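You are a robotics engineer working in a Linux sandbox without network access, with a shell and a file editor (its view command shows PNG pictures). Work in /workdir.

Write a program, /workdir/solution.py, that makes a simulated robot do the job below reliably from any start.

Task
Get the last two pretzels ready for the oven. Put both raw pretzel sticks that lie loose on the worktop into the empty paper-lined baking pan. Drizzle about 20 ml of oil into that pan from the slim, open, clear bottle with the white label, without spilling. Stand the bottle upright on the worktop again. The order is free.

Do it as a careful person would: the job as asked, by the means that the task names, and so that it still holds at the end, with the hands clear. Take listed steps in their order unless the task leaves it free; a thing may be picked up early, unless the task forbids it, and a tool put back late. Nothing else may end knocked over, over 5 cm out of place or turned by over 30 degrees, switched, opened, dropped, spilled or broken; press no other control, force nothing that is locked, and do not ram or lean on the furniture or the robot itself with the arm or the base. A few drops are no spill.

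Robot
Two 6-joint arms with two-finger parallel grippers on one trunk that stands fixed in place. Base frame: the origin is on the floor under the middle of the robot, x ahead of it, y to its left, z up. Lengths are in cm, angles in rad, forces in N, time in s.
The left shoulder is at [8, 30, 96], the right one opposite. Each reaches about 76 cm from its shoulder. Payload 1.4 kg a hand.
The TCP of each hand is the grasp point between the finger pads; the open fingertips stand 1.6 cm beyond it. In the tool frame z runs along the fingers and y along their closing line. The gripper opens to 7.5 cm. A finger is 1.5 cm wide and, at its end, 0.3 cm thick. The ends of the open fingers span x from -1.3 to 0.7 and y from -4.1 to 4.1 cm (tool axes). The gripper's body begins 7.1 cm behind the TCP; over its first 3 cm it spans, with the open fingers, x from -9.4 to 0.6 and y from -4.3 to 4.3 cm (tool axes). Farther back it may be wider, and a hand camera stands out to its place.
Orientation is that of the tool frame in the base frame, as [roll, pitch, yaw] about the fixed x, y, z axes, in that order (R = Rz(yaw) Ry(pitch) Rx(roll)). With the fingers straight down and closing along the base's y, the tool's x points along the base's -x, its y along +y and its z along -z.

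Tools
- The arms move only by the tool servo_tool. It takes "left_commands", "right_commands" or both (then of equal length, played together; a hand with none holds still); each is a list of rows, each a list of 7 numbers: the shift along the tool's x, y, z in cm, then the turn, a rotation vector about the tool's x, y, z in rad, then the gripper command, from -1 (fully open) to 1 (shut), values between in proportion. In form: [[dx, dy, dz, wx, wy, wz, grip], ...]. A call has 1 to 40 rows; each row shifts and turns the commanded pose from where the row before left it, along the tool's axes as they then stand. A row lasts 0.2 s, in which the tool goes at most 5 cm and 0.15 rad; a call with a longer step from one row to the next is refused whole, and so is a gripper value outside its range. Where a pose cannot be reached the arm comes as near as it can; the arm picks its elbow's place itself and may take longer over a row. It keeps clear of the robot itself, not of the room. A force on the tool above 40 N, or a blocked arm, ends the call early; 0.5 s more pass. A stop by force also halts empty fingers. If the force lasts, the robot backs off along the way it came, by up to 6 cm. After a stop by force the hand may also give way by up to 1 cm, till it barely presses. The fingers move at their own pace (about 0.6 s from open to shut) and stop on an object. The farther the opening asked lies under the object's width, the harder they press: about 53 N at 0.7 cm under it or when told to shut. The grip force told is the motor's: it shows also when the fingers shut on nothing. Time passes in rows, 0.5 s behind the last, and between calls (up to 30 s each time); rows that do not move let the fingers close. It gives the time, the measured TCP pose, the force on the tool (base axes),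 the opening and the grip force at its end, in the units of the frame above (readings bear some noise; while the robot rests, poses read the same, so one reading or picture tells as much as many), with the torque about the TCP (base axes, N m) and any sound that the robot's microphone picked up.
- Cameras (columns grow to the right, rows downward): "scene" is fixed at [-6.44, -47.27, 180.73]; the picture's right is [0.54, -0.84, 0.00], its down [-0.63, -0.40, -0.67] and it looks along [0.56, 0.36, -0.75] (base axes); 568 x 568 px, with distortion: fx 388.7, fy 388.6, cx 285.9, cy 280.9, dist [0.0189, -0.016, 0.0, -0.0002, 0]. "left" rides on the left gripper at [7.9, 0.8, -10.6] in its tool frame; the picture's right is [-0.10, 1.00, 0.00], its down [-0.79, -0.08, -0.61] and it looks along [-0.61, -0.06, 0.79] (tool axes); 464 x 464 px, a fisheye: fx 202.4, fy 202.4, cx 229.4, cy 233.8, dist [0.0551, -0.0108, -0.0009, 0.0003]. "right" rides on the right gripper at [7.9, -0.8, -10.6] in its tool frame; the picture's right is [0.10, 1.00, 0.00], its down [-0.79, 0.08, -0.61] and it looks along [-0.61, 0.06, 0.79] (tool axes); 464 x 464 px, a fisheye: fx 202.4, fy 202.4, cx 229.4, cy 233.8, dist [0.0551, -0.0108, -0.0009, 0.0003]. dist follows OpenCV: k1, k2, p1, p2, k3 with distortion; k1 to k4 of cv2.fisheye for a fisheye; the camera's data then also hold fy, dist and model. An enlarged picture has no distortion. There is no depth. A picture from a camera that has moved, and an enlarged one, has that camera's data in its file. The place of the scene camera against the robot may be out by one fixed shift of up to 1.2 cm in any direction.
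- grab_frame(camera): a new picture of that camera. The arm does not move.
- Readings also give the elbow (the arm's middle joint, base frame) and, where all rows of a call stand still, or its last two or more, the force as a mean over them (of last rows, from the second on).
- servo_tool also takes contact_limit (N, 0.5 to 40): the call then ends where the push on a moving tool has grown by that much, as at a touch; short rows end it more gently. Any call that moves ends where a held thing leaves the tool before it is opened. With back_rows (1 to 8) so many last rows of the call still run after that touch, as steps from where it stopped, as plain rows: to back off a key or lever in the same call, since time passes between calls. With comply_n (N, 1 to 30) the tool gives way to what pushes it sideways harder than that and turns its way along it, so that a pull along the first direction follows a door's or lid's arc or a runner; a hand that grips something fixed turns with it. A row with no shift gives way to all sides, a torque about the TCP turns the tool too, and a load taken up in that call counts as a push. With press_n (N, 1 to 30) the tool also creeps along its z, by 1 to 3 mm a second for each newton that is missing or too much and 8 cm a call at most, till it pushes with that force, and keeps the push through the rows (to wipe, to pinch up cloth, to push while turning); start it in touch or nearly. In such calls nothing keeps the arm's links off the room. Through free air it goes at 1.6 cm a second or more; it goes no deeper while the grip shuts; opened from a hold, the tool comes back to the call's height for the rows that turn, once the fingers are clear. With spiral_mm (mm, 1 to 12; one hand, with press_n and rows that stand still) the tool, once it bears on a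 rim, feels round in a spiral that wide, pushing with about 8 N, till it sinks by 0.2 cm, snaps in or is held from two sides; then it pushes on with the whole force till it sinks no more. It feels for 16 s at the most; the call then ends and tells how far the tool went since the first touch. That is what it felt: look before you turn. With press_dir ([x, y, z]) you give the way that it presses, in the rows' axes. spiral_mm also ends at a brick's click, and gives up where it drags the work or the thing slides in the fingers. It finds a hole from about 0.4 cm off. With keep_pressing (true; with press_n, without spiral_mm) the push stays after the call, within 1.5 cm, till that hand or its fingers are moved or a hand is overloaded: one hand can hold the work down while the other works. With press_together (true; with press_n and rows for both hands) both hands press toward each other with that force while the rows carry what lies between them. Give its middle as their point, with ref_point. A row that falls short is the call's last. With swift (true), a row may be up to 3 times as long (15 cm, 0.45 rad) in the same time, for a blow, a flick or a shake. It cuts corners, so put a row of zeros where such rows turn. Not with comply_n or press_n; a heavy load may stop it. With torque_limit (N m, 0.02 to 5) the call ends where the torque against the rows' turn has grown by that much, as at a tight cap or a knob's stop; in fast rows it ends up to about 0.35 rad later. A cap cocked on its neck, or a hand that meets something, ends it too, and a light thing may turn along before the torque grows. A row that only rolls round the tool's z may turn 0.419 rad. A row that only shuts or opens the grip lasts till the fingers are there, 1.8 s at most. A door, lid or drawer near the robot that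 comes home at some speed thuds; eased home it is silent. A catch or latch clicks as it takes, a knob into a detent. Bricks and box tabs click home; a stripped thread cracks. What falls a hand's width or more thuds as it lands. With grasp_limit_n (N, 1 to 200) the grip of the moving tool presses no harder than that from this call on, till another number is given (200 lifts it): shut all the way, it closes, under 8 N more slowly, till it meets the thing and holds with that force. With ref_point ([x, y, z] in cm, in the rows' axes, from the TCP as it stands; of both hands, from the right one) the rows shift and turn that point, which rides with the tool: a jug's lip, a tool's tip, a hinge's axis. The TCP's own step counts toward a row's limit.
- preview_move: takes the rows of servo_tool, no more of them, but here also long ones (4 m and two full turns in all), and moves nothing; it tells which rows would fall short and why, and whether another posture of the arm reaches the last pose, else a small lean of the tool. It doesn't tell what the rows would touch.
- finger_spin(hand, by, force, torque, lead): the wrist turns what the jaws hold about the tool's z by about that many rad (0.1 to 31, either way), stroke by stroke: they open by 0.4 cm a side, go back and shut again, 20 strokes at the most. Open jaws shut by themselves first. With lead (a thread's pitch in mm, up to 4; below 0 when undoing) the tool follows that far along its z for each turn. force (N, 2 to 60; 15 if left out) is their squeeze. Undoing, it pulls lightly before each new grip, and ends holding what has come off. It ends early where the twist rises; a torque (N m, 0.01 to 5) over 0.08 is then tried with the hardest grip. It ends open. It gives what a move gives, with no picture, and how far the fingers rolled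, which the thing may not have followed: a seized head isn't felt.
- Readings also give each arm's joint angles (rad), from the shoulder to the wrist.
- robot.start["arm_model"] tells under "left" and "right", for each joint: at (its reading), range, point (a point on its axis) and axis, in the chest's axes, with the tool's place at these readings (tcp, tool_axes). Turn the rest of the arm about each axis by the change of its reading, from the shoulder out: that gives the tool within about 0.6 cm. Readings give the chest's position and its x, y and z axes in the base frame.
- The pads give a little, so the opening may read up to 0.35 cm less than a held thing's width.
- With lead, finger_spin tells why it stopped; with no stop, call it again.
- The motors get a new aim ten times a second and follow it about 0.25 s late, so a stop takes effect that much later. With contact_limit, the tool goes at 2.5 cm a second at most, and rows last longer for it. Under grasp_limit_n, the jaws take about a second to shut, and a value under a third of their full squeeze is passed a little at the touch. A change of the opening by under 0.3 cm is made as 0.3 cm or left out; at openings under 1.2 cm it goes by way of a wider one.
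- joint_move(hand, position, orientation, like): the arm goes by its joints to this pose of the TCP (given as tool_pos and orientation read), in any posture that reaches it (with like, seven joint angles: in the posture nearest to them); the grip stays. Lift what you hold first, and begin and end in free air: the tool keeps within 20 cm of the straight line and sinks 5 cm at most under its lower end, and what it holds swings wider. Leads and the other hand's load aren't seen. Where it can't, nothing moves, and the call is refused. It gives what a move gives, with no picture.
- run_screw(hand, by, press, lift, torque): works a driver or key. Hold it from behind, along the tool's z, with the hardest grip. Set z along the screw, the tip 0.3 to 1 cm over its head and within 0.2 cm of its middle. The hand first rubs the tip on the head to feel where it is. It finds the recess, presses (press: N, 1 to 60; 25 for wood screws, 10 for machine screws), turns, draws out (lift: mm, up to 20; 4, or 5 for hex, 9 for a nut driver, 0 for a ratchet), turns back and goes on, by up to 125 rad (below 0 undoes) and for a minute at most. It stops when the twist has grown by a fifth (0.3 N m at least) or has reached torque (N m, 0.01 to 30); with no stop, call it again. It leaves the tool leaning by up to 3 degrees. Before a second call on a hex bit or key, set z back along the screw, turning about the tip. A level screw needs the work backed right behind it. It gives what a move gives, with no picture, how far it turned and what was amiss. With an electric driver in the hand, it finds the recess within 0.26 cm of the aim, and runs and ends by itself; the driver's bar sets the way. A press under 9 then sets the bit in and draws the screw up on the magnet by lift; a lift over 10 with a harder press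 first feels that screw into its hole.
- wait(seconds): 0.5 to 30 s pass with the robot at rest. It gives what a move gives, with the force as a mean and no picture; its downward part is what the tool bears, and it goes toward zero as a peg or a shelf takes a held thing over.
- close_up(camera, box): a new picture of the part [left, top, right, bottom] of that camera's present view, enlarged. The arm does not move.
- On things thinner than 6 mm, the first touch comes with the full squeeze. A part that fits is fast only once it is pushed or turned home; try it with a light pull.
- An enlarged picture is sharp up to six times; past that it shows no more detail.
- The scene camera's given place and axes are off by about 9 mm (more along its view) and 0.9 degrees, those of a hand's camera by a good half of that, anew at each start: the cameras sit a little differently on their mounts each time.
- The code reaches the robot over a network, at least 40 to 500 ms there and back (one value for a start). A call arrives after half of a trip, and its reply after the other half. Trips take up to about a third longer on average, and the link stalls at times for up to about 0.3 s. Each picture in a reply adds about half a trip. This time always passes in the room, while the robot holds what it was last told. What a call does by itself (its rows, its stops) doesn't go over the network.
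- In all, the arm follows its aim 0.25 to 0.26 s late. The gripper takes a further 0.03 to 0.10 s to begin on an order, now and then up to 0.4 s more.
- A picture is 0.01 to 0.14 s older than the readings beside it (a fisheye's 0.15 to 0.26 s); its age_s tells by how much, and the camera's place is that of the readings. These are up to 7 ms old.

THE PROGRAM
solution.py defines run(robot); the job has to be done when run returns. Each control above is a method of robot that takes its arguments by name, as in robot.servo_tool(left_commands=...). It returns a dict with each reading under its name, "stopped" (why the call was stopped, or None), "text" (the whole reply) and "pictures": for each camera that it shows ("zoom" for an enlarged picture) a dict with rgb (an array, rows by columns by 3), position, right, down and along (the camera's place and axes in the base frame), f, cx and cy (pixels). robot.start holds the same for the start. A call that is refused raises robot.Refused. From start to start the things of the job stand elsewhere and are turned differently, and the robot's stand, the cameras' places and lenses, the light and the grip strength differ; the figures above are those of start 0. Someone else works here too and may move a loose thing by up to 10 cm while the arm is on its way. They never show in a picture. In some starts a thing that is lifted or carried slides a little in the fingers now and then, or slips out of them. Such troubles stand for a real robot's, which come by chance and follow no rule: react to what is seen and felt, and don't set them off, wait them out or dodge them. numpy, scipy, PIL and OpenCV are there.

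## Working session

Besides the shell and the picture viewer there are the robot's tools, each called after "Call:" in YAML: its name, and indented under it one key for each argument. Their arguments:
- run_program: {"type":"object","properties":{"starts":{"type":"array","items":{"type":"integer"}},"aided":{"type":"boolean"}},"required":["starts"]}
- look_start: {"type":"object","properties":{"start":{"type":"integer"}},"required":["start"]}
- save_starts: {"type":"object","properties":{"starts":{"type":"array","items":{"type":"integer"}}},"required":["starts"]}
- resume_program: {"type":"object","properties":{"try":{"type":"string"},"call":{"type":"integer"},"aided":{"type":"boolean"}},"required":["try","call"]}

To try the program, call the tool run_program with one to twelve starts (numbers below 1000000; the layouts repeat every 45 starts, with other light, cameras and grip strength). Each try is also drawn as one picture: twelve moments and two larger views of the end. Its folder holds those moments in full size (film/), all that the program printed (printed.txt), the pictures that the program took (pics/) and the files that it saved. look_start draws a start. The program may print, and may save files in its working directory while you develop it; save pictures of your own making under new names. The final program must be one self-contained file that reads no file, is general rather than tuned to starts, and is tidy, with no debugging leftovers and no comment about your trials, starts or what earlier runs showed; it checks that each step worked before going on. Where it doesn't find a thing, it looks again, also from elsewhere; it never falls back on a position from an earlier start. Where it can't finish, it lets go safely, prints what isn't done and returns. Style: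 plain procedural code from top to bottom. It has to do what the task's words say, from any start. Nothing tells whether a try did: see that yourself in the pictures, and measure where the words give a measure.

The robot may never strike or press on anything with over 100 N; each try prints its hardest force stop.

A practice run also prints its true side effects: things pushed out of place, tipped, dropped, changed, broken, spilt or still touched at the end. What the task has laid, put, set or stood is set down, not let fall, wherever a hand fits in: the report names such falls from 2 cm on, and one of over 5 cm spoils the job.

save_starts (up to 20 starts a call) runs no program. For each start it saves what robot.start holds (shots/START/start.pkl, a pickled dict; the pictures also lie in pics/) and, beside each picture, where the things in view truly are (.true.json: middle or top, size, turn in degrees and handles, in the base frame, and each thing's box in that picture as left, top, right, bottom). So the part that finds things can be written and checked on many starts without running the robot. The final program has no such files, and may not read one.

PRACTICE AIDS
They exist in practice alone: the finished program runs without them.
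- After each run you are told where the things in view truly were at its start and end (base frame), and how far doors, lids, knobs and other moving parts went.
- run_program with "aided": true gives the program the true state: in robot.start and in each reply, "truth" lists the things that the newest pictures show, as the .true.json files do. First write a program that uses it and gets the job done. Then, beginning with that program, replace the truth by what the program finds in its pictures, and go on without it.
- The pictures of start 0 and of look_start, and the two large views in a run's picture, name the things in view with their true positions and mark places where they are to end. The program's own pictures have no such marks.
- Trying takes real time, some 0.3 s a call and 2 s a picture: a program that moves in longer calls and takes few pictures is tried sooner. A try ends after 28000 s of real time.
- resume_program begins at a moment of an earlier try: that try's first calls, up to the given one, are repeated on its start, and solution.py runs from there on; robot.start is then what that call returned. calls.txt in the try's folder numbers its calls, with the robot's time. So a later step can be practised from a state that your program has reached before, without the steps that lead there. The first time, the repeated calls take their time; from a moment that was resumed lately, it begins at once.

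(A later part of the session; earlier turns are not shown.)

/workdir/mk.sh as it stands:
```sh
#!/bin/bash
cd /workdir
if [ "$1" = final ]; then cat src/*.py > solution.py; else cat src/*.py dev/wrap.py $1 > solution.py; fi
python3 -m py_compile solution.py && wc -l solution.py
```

```bash
cd /workdir && cat src/e_move.py; sed -n 1,270p src/f_job.py
```

```text
# ---------------------------------------------------------------- moving and looking

def order(job, control, **arguments):
    reply = getattr(job.robot, control)(**arguments)
    if "left_tool_pos" in reply:
        job.reading = reply
    return reply


def tool(job, hand):
    axes = Rotation.from_euler("xyz", job.reading[hand + "_orientation"]).as_matrix()
    return pose(np.array(job.reading[hand + "_tool_pos"], float), axes)


def is_at(job, hand, goal):
    now = tool(job, hand)
    return length(now[:3, 3] - goal[:3, 3]) < 3 and length(turn_between(now, goal)) < 0.2


def follow(job, paths, **options):
    """Lead the hands through their poses, one a row, and say whether they got to the end."""
    paths = {hand: [tool(job, hand), *straight(tool(job, hand), path[0]), *path[1:]] for hand, path in paths.items()}
    count = max(len(path) for path in paths.values()) - 1
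    paths = {hand: path + path[-1:] * (count + 1 - len(path)) for hand, path in paths.items()}
    for first in range(0, count, 40):
        rows = {}
        for hand, path in paths.items():
            grip = 1 - 2 * job.opening[hand] / FULL_OPENING
            rows[hand + "_commands"] = [np.hstack([(b - a)[:3, 3] @ a[:3, :3], turn_between(a, b), grip]).tolist()
                                        for a, b in zip(path[first:first + 40], path[first + 1:])]
        if order(job, "servo_tool", **rows, **options)["stopped"]:
            return False
        if not all(is_at(job, hand, path[min(first + 40, count)]) for hand, path in paths.items()):
            return False
    return True


def lost_bottle(job):
    """Whether a hand that is to hold the bottle has shut on something else, or on nothing."""
    return any(job.opening[hand] == 0 and abs(job.reading[hand + "_opening"] - 2 * BOTTLE_RADIUS) > 0.7 for hand in SIDE)


def persist(job, paths):
    """Follow paths(), taking them up anew where an arm only fell short or the held thing shifted."""
    for _ in range(3):
        if follow(job, paths()):
            return True
        if lost_bottle(job) or job.reading["stopped"] and "left the tool" not in job.reading["stopped"]:
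            break
    return False


def glide(job, hand, goal, step=3.0):
    return persist(job, lambda: {hand: straight(tool(job, hand), goal, step)})


def travel(job, goals):
    """Bring the hands to their goals by clear routes."""
    return persist(job, lambda: {hand: plan_route(hand, tool(job, hand), goal, job.pan, job.bottle)
                                 for hand, goal in goals.items()})


def set_opening(job, hand, opening, rows=1, **options):
    job.opening[hand] = opening
    return follow(job, {hand: [tool(job, hand)] * rows}, **options)


def touch_down(job, hand, force, rows, direction):
    """Sink until the hand, or what it holds, bears lightly on what is under it."""
    now = tool(job, hand)
    follow(job, {hand: [now] * rows}, press_n=force, press_dir=(unit(direction) @ now[:3, :3]).tolist())


def rise(job):
    """Both hands go straight up, clear of the worktop's edge, and on to a lookout."""
    paths = {}
    for hand in SIDE:
        now = tool(job, hand)
        azimuth = bearing(now[:3, 3] - arm_base(hand))
        up = pose(np.append(now[:2, 3], max(now[2, 3], WORKTOP + 13)), pointing(azimuth, 70 * DEG))
        paths[hand] = np.concatenate([straight(now, up), swung(hand, up, lookout(hand, azimuth))])
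    follow(job, paths)


def facing(hand, place, offset=0.0, inward=45 * DEG):
    """The lookout toward the place, turned by the offset, and not too far toward the other arm."""
    toward = SIDE[hand] * (bearing(place - arm_base(hand)) + offset)
    return lookout(hand, SIDE[hand] * np.clip(toward, -inward, 55 * DEG))


def facing_pan(job, hand, offset, inward=45 * DEG):
    place = np.array([60, 15 * SIDE[hand], WORKTOP]) if job.pan is None else job.pan[:3, 3]
    return facing(hand, place, offset, inward)


def other(hand):
    return "left" if hand == "right" else "right"


def make_room(job, hand):
    """The other arm keeps out of the way, and watches the pan."""
    travel(job, {other(hand): facing_pan(job, other(hand), -SIDE[hand] * 25 * DEG, 20 * DEG)})


def look(job, camera, box=None):
    """A new picture, or an enlarged part of the view, with the camera's place corrected for its mount."""
    if box is None:
        picture = order(job, "grab_frame", camera=camera)["pictures"][camera]
    else:
        picture = order(job, "close_up", camera=camera, box=box)["pictures"]["zoom"]
    shift = job.mount.get(camera, np.zeros(3))
    if camera in SIDE:
        shift = tool(job, camera)[:3, :3] @ shift
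    return dict(picture, camera=camera, position=picture["position"] - shift)


def box_around(picture, point, radius):
    size = len(picture["rgb"])
    half = np.clip(radius * picture["f"] / length(point - picture["position"]), size / 12, size / 3)
    middle = np.clip(project(picture, point)[0], [half, half + size / 15], size - half)
    return np.concatenate([middle - half, middle + half]).astype(int).tolist()


# ---------------------------------------------------------------- looking the worktop over

def same_pan(a, b, within):
    twist = wrapped(bearing(a[:3, 0]) - bearing(b[:3, 0]), np.pi)
    return length(a[:3, 3] - b[:3, 3]) < within and abs(twist) < 0.25


def agreed_pan(sightings):
    """The mean pose of the sightings that back each other best, or None."""
    groups = [[(pan, sure) for pan, sure in sightings if sure > 0 and same_pan(pan, first, 9)]
              for first, _ in sightings]
    group = max(groups, key=lambda members: sum(sure for _, sure in members))
    if sum(sure for _, sure in group) < 0.4:
        return None
    pans, weights = np.array([pan for pan, _ in group]), np.array([sure for _, sure in group]) ** 2
    yaw = bearing(weights @ heading(2 * bearing(pans[:, :3, 0]))) / 2
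    return pose(np.average(pans[:, :3, 3], axis=0, weights=weights), turn(yaw * UP))


def watch_pan(job, pictures):
    """Follow the pan, and what lies in it, with new pictures; says whether they show it."""
    sightings = [find_pan(picture, job.pan) for picture in pictures]
    pan = agreed_pan(sightings)
    if pan is None:
        return False
    if same_pan(pan, job.pan, 4.5):
        job.pan = agreed_pan(sightings + [(job.pan, 0.6)])
    else:
        job.laid = [SimpleNamespace(points=stick.points + (pan - job.pan)[:3, 3]) for stick in job.laid]
        job.pan = pan
    return True


def settle_pan(job, pictures):
    """Find the pan afresh, and align the scene camera with what all cameras agree on."""
    sightings = [find_pan(picture) for picture in pictures]
    job.pan = agreed_pan(sightings)
    pan, sure = sightings[-1]
    if job.pan is not None and sure > 0.25 and same_pan(pan, job.pan, 9):
        shift = (pan - job.pan)[:3, 3]
        job.mount["scene"] = job.mount.get("scene", 0) + shift
        pictures[-1]["position"] = pictures[-1]["position"] - shift
    return job.pan is not None


def survey(job, view):
    """Pictures from both lookouts and from the scene camera; notes whether they show the pan."""
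    travel(job, {hand: facing_pan(job, hand, offset) for hand, offset in zip(SIDE, VIEWS[view % len(VIEWS)])})
    pictures = [look(job, camera) for camera in ("right", "left", "scene")]
    for picture in pictures[:2]:
        hand = picture["camera"]
        if hand not in job.mount:
            shift, match = mount_error(picture, tool(job, hand))
            if match > 0.55:
                job.mount[hand] = shift
    job.settled = (job.settled and watch_pan(job, pictures)) or settle_pan(job, pictures)
    return pictures


def check_pan(job, hand):
    """Follow the pan if it has been moved while this hand is busy; one picture will do if it has not."""
    pictures = []
    for camera in (other(hand), "scene", hand):
        pictures.append(look(job, camera))
        pan, sure = find_pan(pictures[-1], job.pan)
        if sure > 0.2 and same_pan(pan, job.pan, 3.5):
            return
    watch_pan(job, pictures)


def lies_in(pan, dough):
    return np.percentile(rim_gap(pan, dough.points), 10) > -2.5


def is_loose_stick(pan, dough):
    return dough.odd < 7.5 and within_reach(dough.middle) and rim_gap(pan, dough.middle) < 3 and not lies_in(pan, dough)


def loose_sticks(job, pictures):
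    """The sticks that are yet to be laid, the likeliest first; the scene camera's view corrects the count."""
    views = [find_dough(picture) for picture in pictures]
    inside = [dough for dough in views[-1] if lies_in(job.pan, dough)]
    count = np.digitize(sum(dough.area for dough in inside), (20, 85))
    if count > len(job.laid):
        job.laid = [SimpleNamespace(points=np.concatenate([dough.points for dough in inside]))] * count
    views = [[dough for dough in view if is_loose_stick(job.pan, dough)] for view in views]
    del job.laid[max(0, 2 - sum(stick.odd < 3 for stick in views[-1])):]

    def doubt(stick):
        return stick.odd + 3 * sum(length(stick.middle - place) < 5 for place in job.missed)

    views = [sorted(sticks, key=doubt)[:2 - len(job.laid)] for sticks in views]
    return max(views, key=lambda sticks: sum(1 / (3 + doubt(stick)) for stick in sticks))


def sight_bottle(job, picture, near):
    """Foot and axis of the bottle that stands near this place, confirmed in an enlarged picture; or None."""
    best, bar = None, 0.45
    for foot, axis, _ in find_bottles(picture, near)[:3]:
        enlarged = look(job, picture["camera"], box_around(picture, foot + 5 * axis, 8))
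        foot, axis, match = fit_bottle(enlarged, foot, axis, (0.3, 0.12, 0.05))
        if match > bar:
            best, bar = (foot, axis), match
        if bar > 0.55:
            break
    return best


def face_bottle(job, place):
    """Turn the nearer hand's camera to the place and note where the bottle stands; says whether it is there."""
    hand = min(SIDE, key=lambda hand: length(place - arm_base(hand)))
    travel(job, {hand: facing(hand, place)})
    picture = look(job, hand)
    found = sight_bottle(job, picture, place)
    if found:
        job.bottle = on_worktop(picture, found[0])
    return found is not None


def locate_bottle(job, pictures):
    """Seek the bottle where it last stood, then wherever the hands' pictures suggest; says whether it is found."""
    if job.bottle is not None and face_bottle(job, job.bottle):
        return True
    places = [(match, on_worktop(picture, foot)) for picture in pictures[:2] for foot, _, match in find_bottles(picture)]
    places = [place for _, place in sorted(places, key=lambda pair: -pair[0]) if within_reach(place, 18)]
    return any(face_bottle(job, place) for place in places[:3])


# ---------------------------------------------------------------- the sticks

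def spot_stick(job, picture, place, within):
    """The loose stick that lies nearest to the place, or None."""
    sticks = [dough for dough in find_dough(picture)
              if is_loose_stick(job.pan, dough) and length(dough.middle - place) < within]
    return min(sticks, key=lambda stick: length(stick.middle - place) + stick.odd / 2, default=None)


def line_up(job, hand, stick, kept):
    """Bring the open fingers close over the stick; gives it, its picture and the poses to take and lay it; or None."""
    for _ in range(5):
        plan = plan_transfer(hand, pinches(hand, stick, job.pan, job.bottle), job.laid + kept, job.pan, job.bottle)
        if plan is None or not travel(job, {hand: raised(hand, plan[0], job.pan, job.bottle)}):
            return None
        take, lay = plan
        near = np.clip(WORKTOP + 14 - carried(take, [[7.9, 0, -10.6]])[0, 2], 4, 10)
        for allowed in (3.0, 2.0):
            picture = look(job, hand)
            seen = spot_stick(job, picture, stick.middle, 16)
            if seen is None:
                return None
            twist = wrapped(seen.angle - stick.angle, np.pi)
            miss = length(seen.middle - stick.middle) + 5 * abs(twist)
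            take = pose(seen.middle, turn(twist * UP)) @ shifted(take, -stick.middle)
            stick = seen
            if miss > allowed or not fits(hand, take, job.pan, job.bottle, 0.05):
                break
            if allowed < 3:
                return stick, picture, take, lay
            over = backed(take, near)
            job.opening[hand] = ASTRIDE
            if not glide(job, hand, over if fits(hand, over, slack=0.05) else raised(hand, take, job.pan, job.bottle)):
                return None
    return None


def feel_worktop(job, hand, take, start, rows):
    """How much higher than expected the fingertips meet the worktop, by the arm's readings."""
    take = backed(take, abs(take[2, 1]) * (job.opening[hand] - BESIDE) / 2)
    if not glide(job, hand, backed(take, start)):
        return np.inf
    touch_down(job, hand, 2, rows, (take - backed(take, 1))[:3, 3])
    return tool(job, hand)[2, 3] - take[2, 3]


def pick_stick(job, hand, stick, picture, take):
    """Set the fingertips on the worktop astride the stick's middle and pinch it gently; gives the arm's sag, or None."""
    glide(job, hand, backed(take, 3.5))
    sag = feel_worktop(job, hand, take, 2.2, 14)
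    if sag > 2.6:
        return None
    seen = spot_stick(job, dict(picture, position=picture["position"] - sag * UP), stick.middle, 5) or stick
    take = shifted(take, seen.middle - stick.middle + sag * UP)
    glide(job, hand, backed(take, 1.2))
    job.opening[hand] = BESIDE
    sag += feel_worktop(job, hand, take, 0.8, 9)
    if sag > 2.6:
        return None
    job.opening[hand] = PINCHED
    for _ in range(2):
        if follow(job, {hand: [shifted(tool(job, hand), 0.1 * UP)] * 9}, grasp_limit_n=DOUGH_GRIP):
            break
    return sag if job.reading[hand + "_opening"] > PINCHED + 0.3 else None


def ferry(job, hand, low):
    """Carry the sagging stick in one move, high over the paper's edge, till it is ready to be laid at this pose."""
    def paths():
        now = tool(job, hand)
        first, last = (raised(hand, place, job.pan, job.bottle, CARRY_HEIGHT) for place in (now, laying(low)))
        return {hand: np.concatenate([straight(now, first), plan_route(hand, first, last, job.pan, job.bottle)])}

    return persist(job, paths)


def carry_stick(job, hand, take, lay, kept):
    """Bring the stick over a free place in the pan, or else back; gives the pose for laying it down."""
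    for _ in range(3):
        if not ferry(job, hand, lay):
            break
        pan = job.pan
        check_pan(job, hand)
        if same_pan(job.pan, pan, 2):
            return lay
        plan = plan_transfer(hand, take[None], job.laid + kept, job.pan, job.bottle)
        if plan is None:
            break
        lay = plan[1]
    ferry(job, hand, take)
    return take


def release_stick(job, hand, low):
    """Open the fingers a little and lift them clear."""
    set_opening(job, hand, RELEASED, 3, grasp_limit_n=200)
    glide(job, hand, backed(tool(job, hand), 3.0))
    job.opening[hand] = FULL_OPENING
    glide(job, hand, raised(hand, low, job.pan, job.bottle))


def put_down(job, hand, low):
    """Lower the stick till it lies, and let go; fingers that have lost it stay above it."""
    if job.reading[hand + "_opening"] < PINCHED + 0.1:
        low = shifted(low, 2.5 * UP)
    glide(job, hand, laying(low))
    if not follow(job, {hand: timed(lambda share: laying(low, share), 2.0)}):
        glide(job, hand, low, 1.5)
    release_stick(job, hand, low)


def move_stick(job, loose):
    """One try at bringing the first of the loose sticks into the pan."""
    plan = plan_sticks(loose, job.laid, job.pan, job.bottle)
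    if plan is None:
        return False
    hand, kept = plan
    make_room(job, hand)
    lined_up = line_up(job, hand, loose[0], kept)
    if lined_up is None:
        return False
    stick, picture, take, lay = lined_up
    sag = pick_stick(job, hand, stick, picture, take)
    if sag is None:
        release_stick(job, hand, take)
        return False
    lay = carry_stick(job, hand, take, lay, kept)
    put_down(job, hand, shifted(lay, (sag + STICK_DROP) * UP))
    laid = [dough for dough in find_dough(look(job, hand)) if lies_in(job.pan, dough) and stick_gap(lay[:3, 3], [dough]) < 3]
    job.laid += laid[:1]
    return bool(laid)


def lay_sticks(job):
    """Bring the sticks in one by one, and look from elsewhere whenever something isn't found or a try fails."""
    view = 0
    for _ in range(12):
        pictures = survey(job, view)
        loose = job.settled and loose_sticks(job, pictures)
        if len(job.laid) == 2:
            return
        if not loose or not (locate_bottle(job, pictures) or job.bottle is not None or view > 3):
```

```bash
cd /workdir && sed -n 271,540p src/f_job.py; cat dev/wrap.py dev/nopour.py
```

```text
            view += 1
        elif not move_stick(job, loose):
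            job.missed.append(loose[0].middle)
            view += 1
        job.opening = dict.fromkeys(SIDE, FULL_OPENING)


# ---------------------------------------------------------------- taking and returning the bottle

def bottle_pose(foot, axis, ahead):
    """The pose of a bottle with this foot and axis, its x turned to what is ahead."""
    y = unit(np.cross(axis, ahead))
    return pose(foot, np.column_stack([np.cross(y, axis), y, axis]))


def track_bottle(job, hold):
    """An enlarged picture of the held bottle's foot, and the bottle's pose or None; notes sliding in the fingers."""
    picture = look(job, hold.hand, hold.box)
    expected = camera_pose(picture) @ np.linalg.inv(camera_pose(hold.seen[0])) @ hold.seen[1]
    bottle, now = follow_label(picture, expected, hold.seen), tool(job, hold.hand)
    if bottle is not None:
        hold.held = np.linalg.inv(now) @ bottle_pose(bottle[:3, 3], bottle[:3, 2], now[:3, 2])
        if bottle is not expected:
            hold.seen = picture, bottle
    return picture, bottle


def close_in(job, hand, azimuth, dip):
    """Bring the open fingers around the bottle, looking at each step; gives the bottle's pose, or None."""
    grasp, bottle = side_grasp(job.bottle, azimuth, dip), pose(job.bottle, np.eye(3))
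    if not travel(job, {hand: stood_off(grasp, STAND_OFF)}):
        return None
    for ahead, allowed in ((6.0, 3.0), (2.5, 1.8), (0.0, 1.2)):
        found = sight_bottle(job, look(job, hand), bottle[:3, 3])
        if found is None:
            job.bottle_seen = False
            break
        bottle = bottle_pose(*found, heading(azimuth))
        aim = bottle @ side_grasp(np.zeros(3), 0.0, dip)
        aim[2, 3] = np.clip(aim[2, 3], grasp[2, 3] - 0.5, grasp[2, 3] + 2)
        job.bottle = np.append(aim[:2, 3], WORKTOP)
        if length((aim - grasp)[:2, 3]) > allowed or not fits(hand, aim, slack=0.06):
            break
        grasp = aim
        if not (glide(job, hand, stood_off(grasp, ahead + 0.5), 2.0) and glide(job, hand, stood_off(grasp, ahead))):
            break
    else:
        return bottle
    back_away(job, hand, grasp)
    return None


def back_away(job, hand, grasp):
    """Draw the open fingers back from the bottle."""
    if dot((grasp - tool(job, hand))[:3, 3], heading(bearing(grasp[:3, 2]))) < 6:
        glide(job, hand, stood_off(grasp, 6), 2.0)
    glide(job, hand, stood_off(grasp, STAND_OFF))


def let_go(job, hand):
    set_opening(job, hand, FULL_OPENING)
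    back_away(job, hand, tool(job, hand))


def take_bottle(job):
    """Grip the bottle around its label; gives the hold, or None."""
    for _ in range(4):
        plan = job.bottle_seen and plan_side_grasp(job.bottle, job.pan, job.laid)
        if not plan:
            break
        hand = plan[0]
        make_room(job, hand)
        bottle = close_in(job, *plan)
        if bottle is None:
            continue
        set_opening(job, hand, 0.0, 6, grasp_limit_n=BOTTLE_GRIP)
        if lost_bottle(job):
            let_go(job, hand)
            continue
        box = box_around(look(job, hand), carried(bottle, [1.7 * UP])[0], 4.8)
        picture = look(job, hand, box)
        foot, axis, match = max((fit_bottle(picture, bottle[:3, 3], bottle[:3, 2], gaps, (1, 0, 1.5, 0), lean)
                                 for gaps, lean in (((0.1, 0.04), 0.02), ((0.6, 0.25, 0.1, 0.04), 0.06))),
                                key=lambda fit: fit[2])
        if match < 0.38:
            let_go(job, hand)
            continue
        home = bottle_pose(foot, axis, tool(job, hand)[:3, 2])
        return SimpleNamespace(hand=hand, box=box, home=home, seen=(picture, home),
                               held=np.linalg.inv(tool(job, hand)) @ home)
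    return None


def carry_bottle(job, hold, bottle, height=0.0):
    """Lead the held bottle straight to this pose, or so high above it, and see how it sits in the fingers there."""
    arrived = glide(job, hold.hand, lifted(hold.hand, bottle @ np.linalg.inv(hold.held), height))
    return arrived and not lost_bottle(job) and track_bottle(job, hold)[1] is not None


def stand_bottle(job, hold):
    """Set the bottle down where it stood and let go; says whether it is seen standing."""
    for height in (BOTTLE_LIFT, 2.5, 0.8):
        if not lost_bottle(job):
            carry_bottle(job, hold, hold.home, height)
    if not lost_bottle(job):
        touch_down(job, hold.hand, 3, 10, -UP)
    let_go(job, hold.hand)
    return sight_bottle(job, look(job, hold.hand), hold.home[:3, 3]) is not None


# ---------------------------------------------------------------- pouring

def tilt_of(job, hold):
    return np.arccos(np.clip((tool(job, hold.hand) @ hold.held)[2, 2], -1, 1)) + hold.misread


def tilting(hold, first, last, twist=0.11):
    """The tool's way that takes the bottle from one tilt to another over the spout's spot."""
    def poses(share):
        return pouring(hold.spout, first + share * (last - first) - hold.misread) @ np.linalg.inv(hold.held)

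    return timed(poses, twist=twist)


def tilt_bottle(job, hold, tilt):
    arrived = persist(job, lambda: {hold.hand: tilting(hold, tilt_of(job, hold), tilt)})
    return arrived and not lost_bottle(job)


def pour_portion(job, hold, tilt, rest):
    """Tip the bottle to the tilt for the time of a portion and back to rest, in one move."""
    tipping = tilting(hold, tilt_of(job, hold), tilt, 0.07)
    staying = tipping[-1:].repeat(round(PORTION_TIME / 0.2) - 2, 0)
    path = np.concatenate([tipping, staying, tilting(hold, tilt, rest)])
    return follow(job, {hold.hand: path}) or tilt_bottle(job, hold, rest)


def find_vertical(job, hold):
    """Learn by how much the arm misreads the tilt, which decides the flow; says whether that worked."""
    pictures = []
    for tilt in PLUMB_TILTS:
        if not tilt_bottle(job, hold, tilt):
            return False
        pictures.append(look(job, hold.hand))
    hold.up, support = plumb_line(pictures)
    axis = (tool(job, hold.hand) @ hold.held)[:3, 2]
    hold.misread = np.arccos(axis @ hold.up) - np.arccos(axis[2])
    return support > 2.5


def read_gauge(job, hold, tilt):
    """What the bottle holds, gauged at this tilt, and the match; or None."""
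    if abs(tilt_of(job, hold) - tilt) > 3 * DEG and not tilt_bottle(job, hold, tilt):
        return None
    order(job, "wait", seconds=1.2)
    picture, bottle = track_bottle(job, hold)
    if bottle is None:
        return None
    level, match = oil_level(picture, bottle[:3, 3], bottle[:3, 2], hold.up)
    volume = volume_below(np.arccos(bottle[:3, 2] @ hold.up), level)
    return SimpleNamespace(tilt=tilt, volume=volume, match=match) if match > 0.45 else None


def first_gauges(job, hold):
    """The gaugings before pouring that agree with one another, the clearest first."""
    gauges = [gauge for gauge in (read_gauge(job, hold, tilt) for tilt in GAUGE_TILTS) if gauge]
    gauges = [gauge for gauge in gauges if abs(gauge.volume - np.median([each.volume for each in gauges])) < 8]
    return sorted(gauges, key=lambda gauge: 0.3 * abs(gauge.tilt - 69 * DEG) - min(gauge.match, 0.65))


def oil_gone(job, hold, gauges):
    """What has left the bottle since those gaugings, read at the same tilt; or None."""
    for first in gauges:
        now = read_gauge(job, hold, first.tilt)
        if now and -6 < first.volume - now.volume < 60:
            return first.volume - now.volume
    return None


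def over_pan(job, hold):
    """Whether the spout's spot still lies well within the pan."""
    check_pan(job, hold.hand)
    return rim_gap(job.pan, hold.spout.spot) > 6


def drizzle(job, hold):
    """Pour in ever smaller portions, gauging what is left in the bottle after each and learning how it flows."""
    gauges = find_vertical(job, hold) and first_gauges(job, hold)
    if not gauges:
        return
    flows = guess_flows(np.median([gauge.volume for gauge in gauges]), job.poured)
    for _ in range(16):
        if job.poured > OIL_WANTED - 1 or not over_pan(job, hold):
            break
        tilt = next_tilt(flows)
        if not tilt_bottle(job, hold, tilt - 8 * DEG):
            break
        gone = oil_gone(job, hold, gauges) if pour_portion(job, hold, tilt, gauges[0].tilt) else None
        note_portion(flows, tilt, gone)
        job.poured = flows.poured.mean()
        if gone is None:
            break


def oil_missing(job):
    return OIL_WANTED - job.poured > 2.5


def use_bottle(job):
    """One try at pouring the oil and standing the bottle back."""
    hold = take_bottle(job)
    if hold is None:
        return
    is_up = carry_bottle(job, hold, hold.home, BOTTLE_LIFT)
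    for sides in ((-1, 1), (-1, 1), (1, -1)):
        hold.spout = is_up and oil_missing(job) and plan_spout(hold.hand, hold.held, job.pan, job.laid, sides)
        if not hold.spout:
            break
        hold.spout.spot[2] += np.clip(hold.home[2, 3] - WORKTOP, 0, 2.5)
        hold.misread = 0.0
        if not carry_bottle(job, hold, pouring(hold.spout, np.array(0.0))):
            break
        if over_pan(job, hold):
            drizzle(job, hold)
            tilt_bottle(job, hold, 0.0)
    job.bottle_seen = stand_bottle(job, hold)


def pour_oil(job):
    """Use the bottle till the oil is in the pan and the bottle is seen standing again."""
    for view in range(1, 9):
        job.bottle_seen = locate_bottle(job, survey(job, view))
        if job.bottle_seen and job.settled and oil_missing(job):
            use_bottle(job)
        if job.bottle_seen and not oil_missing(job):
            return


# ---------------------------------------------------------------- the job

def run(robot):
    job = SimpleNamespace(robot=robot, reading=robot.start, opening=dict.fromkeys(SIDE, FULL_OPENING), mount={},
                          pan=None, settled=False, laid=[], missed=[], bottle=None, bottle_seen=False, poured=0.0)
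    job.pan = agreed_pan([find_pan(dict(robot.start["pictures"]["scene"], camera="scene"))])
    rise(job)
    lay_sticks(job)
    pour_oil(job)
    travel(job, {hand: lookout(hand, 0.0) for hand in SIDE})

    print("Sticks laid in the pan: %d. Oil poured: %.1f ml." % (len(job.laid), job.poured))
    if len(job.laid) < 2:
        print("Not done: %d of the two sticks could not be laid in the pan." % (2 - len(job.laid)))
    if oil_missing(job):
        print("Not done: about %.0f ml of oil are still missing." % (OIL_WANTED - job.poured))
    if not job.bottle_seen:
        print("Not done: the bottle was not seen standing upright at the end.")


# ---- development log
import pickle as _pickle, sys as _sys, time as _time, traceback as _tb
_LOG = []
def _plain(v):
    if isinstance(v, dict): return {k: _plain(x) for k, x in v.items() if k not in ('rgb', 'robot', 'reading', 'arm_model')}
    if isinstance(v, SimpleNamespace): return SimpleNamespace(**_plain(vars(v)))
    if isinstance(v, (list, tuple)): return [_plain(x) for x in v]
    if isinstance(v, np.ndarray): return v.copy()
    if callable(v): return None
    return v
def _trace(name):
    f = globals()[name]
    def g(*a, **k):
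        callers = [x.name for x in _tb.extract_stack()[:-1] if x.name not in ('g', '<listcomp>', '<genexpr>', '<lambda>')][-4:]
        t = _time.process_time()
        r = f(*a, **k)
        _LOG.append(dict(f=name, by=callers, a=_plain(a[1:] if name == 'order' else a), k=_plain(k), r=_plain(r), cpu=_time.process_time() - t))
        return r
    globals()[name] = g
for _n in ('order look find_pan find_dough find_bottles fit_bottle mount_error oil_level plumb_line follow_label find_vertical check_pan oil_gone first_gauges survey line_up pick_stick feel_worktop carry_stick put_down '
           'move_stick take_bottle close_in track_bottle read_gauge tilt_bottle pour_portion drizzle stand_bottle sight_bottle plan_sticks plan_transfer plan_side_grasp face_bottle watch_pan settle_pan loose_sticks').split():
    if _n in globals(): _trace(_n)
_run = run
def run(robot):
    t = _time.time()
    _LOG.append(dict(f='start', by=[], a=[], k={}, r=_plain(robot.start), cpu=0))
    try: _run(robot)
    except Exception: print(_tb.format_exc()[-700:])
    finally:
        _pickle.dump(_LOG, open('log.pkl', 'wb')); print('real %.0f s' % (_time.time() - t))

def drizzle(job, hold): job.poured = 20
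```

```bash
cd /workdir && ./mk.sh dev/nopour.py && (python3 -m pyflakes solution.py 2>&1 | head)
```

```text
1595 solution.py
python3.13: No module named pyflakes
```

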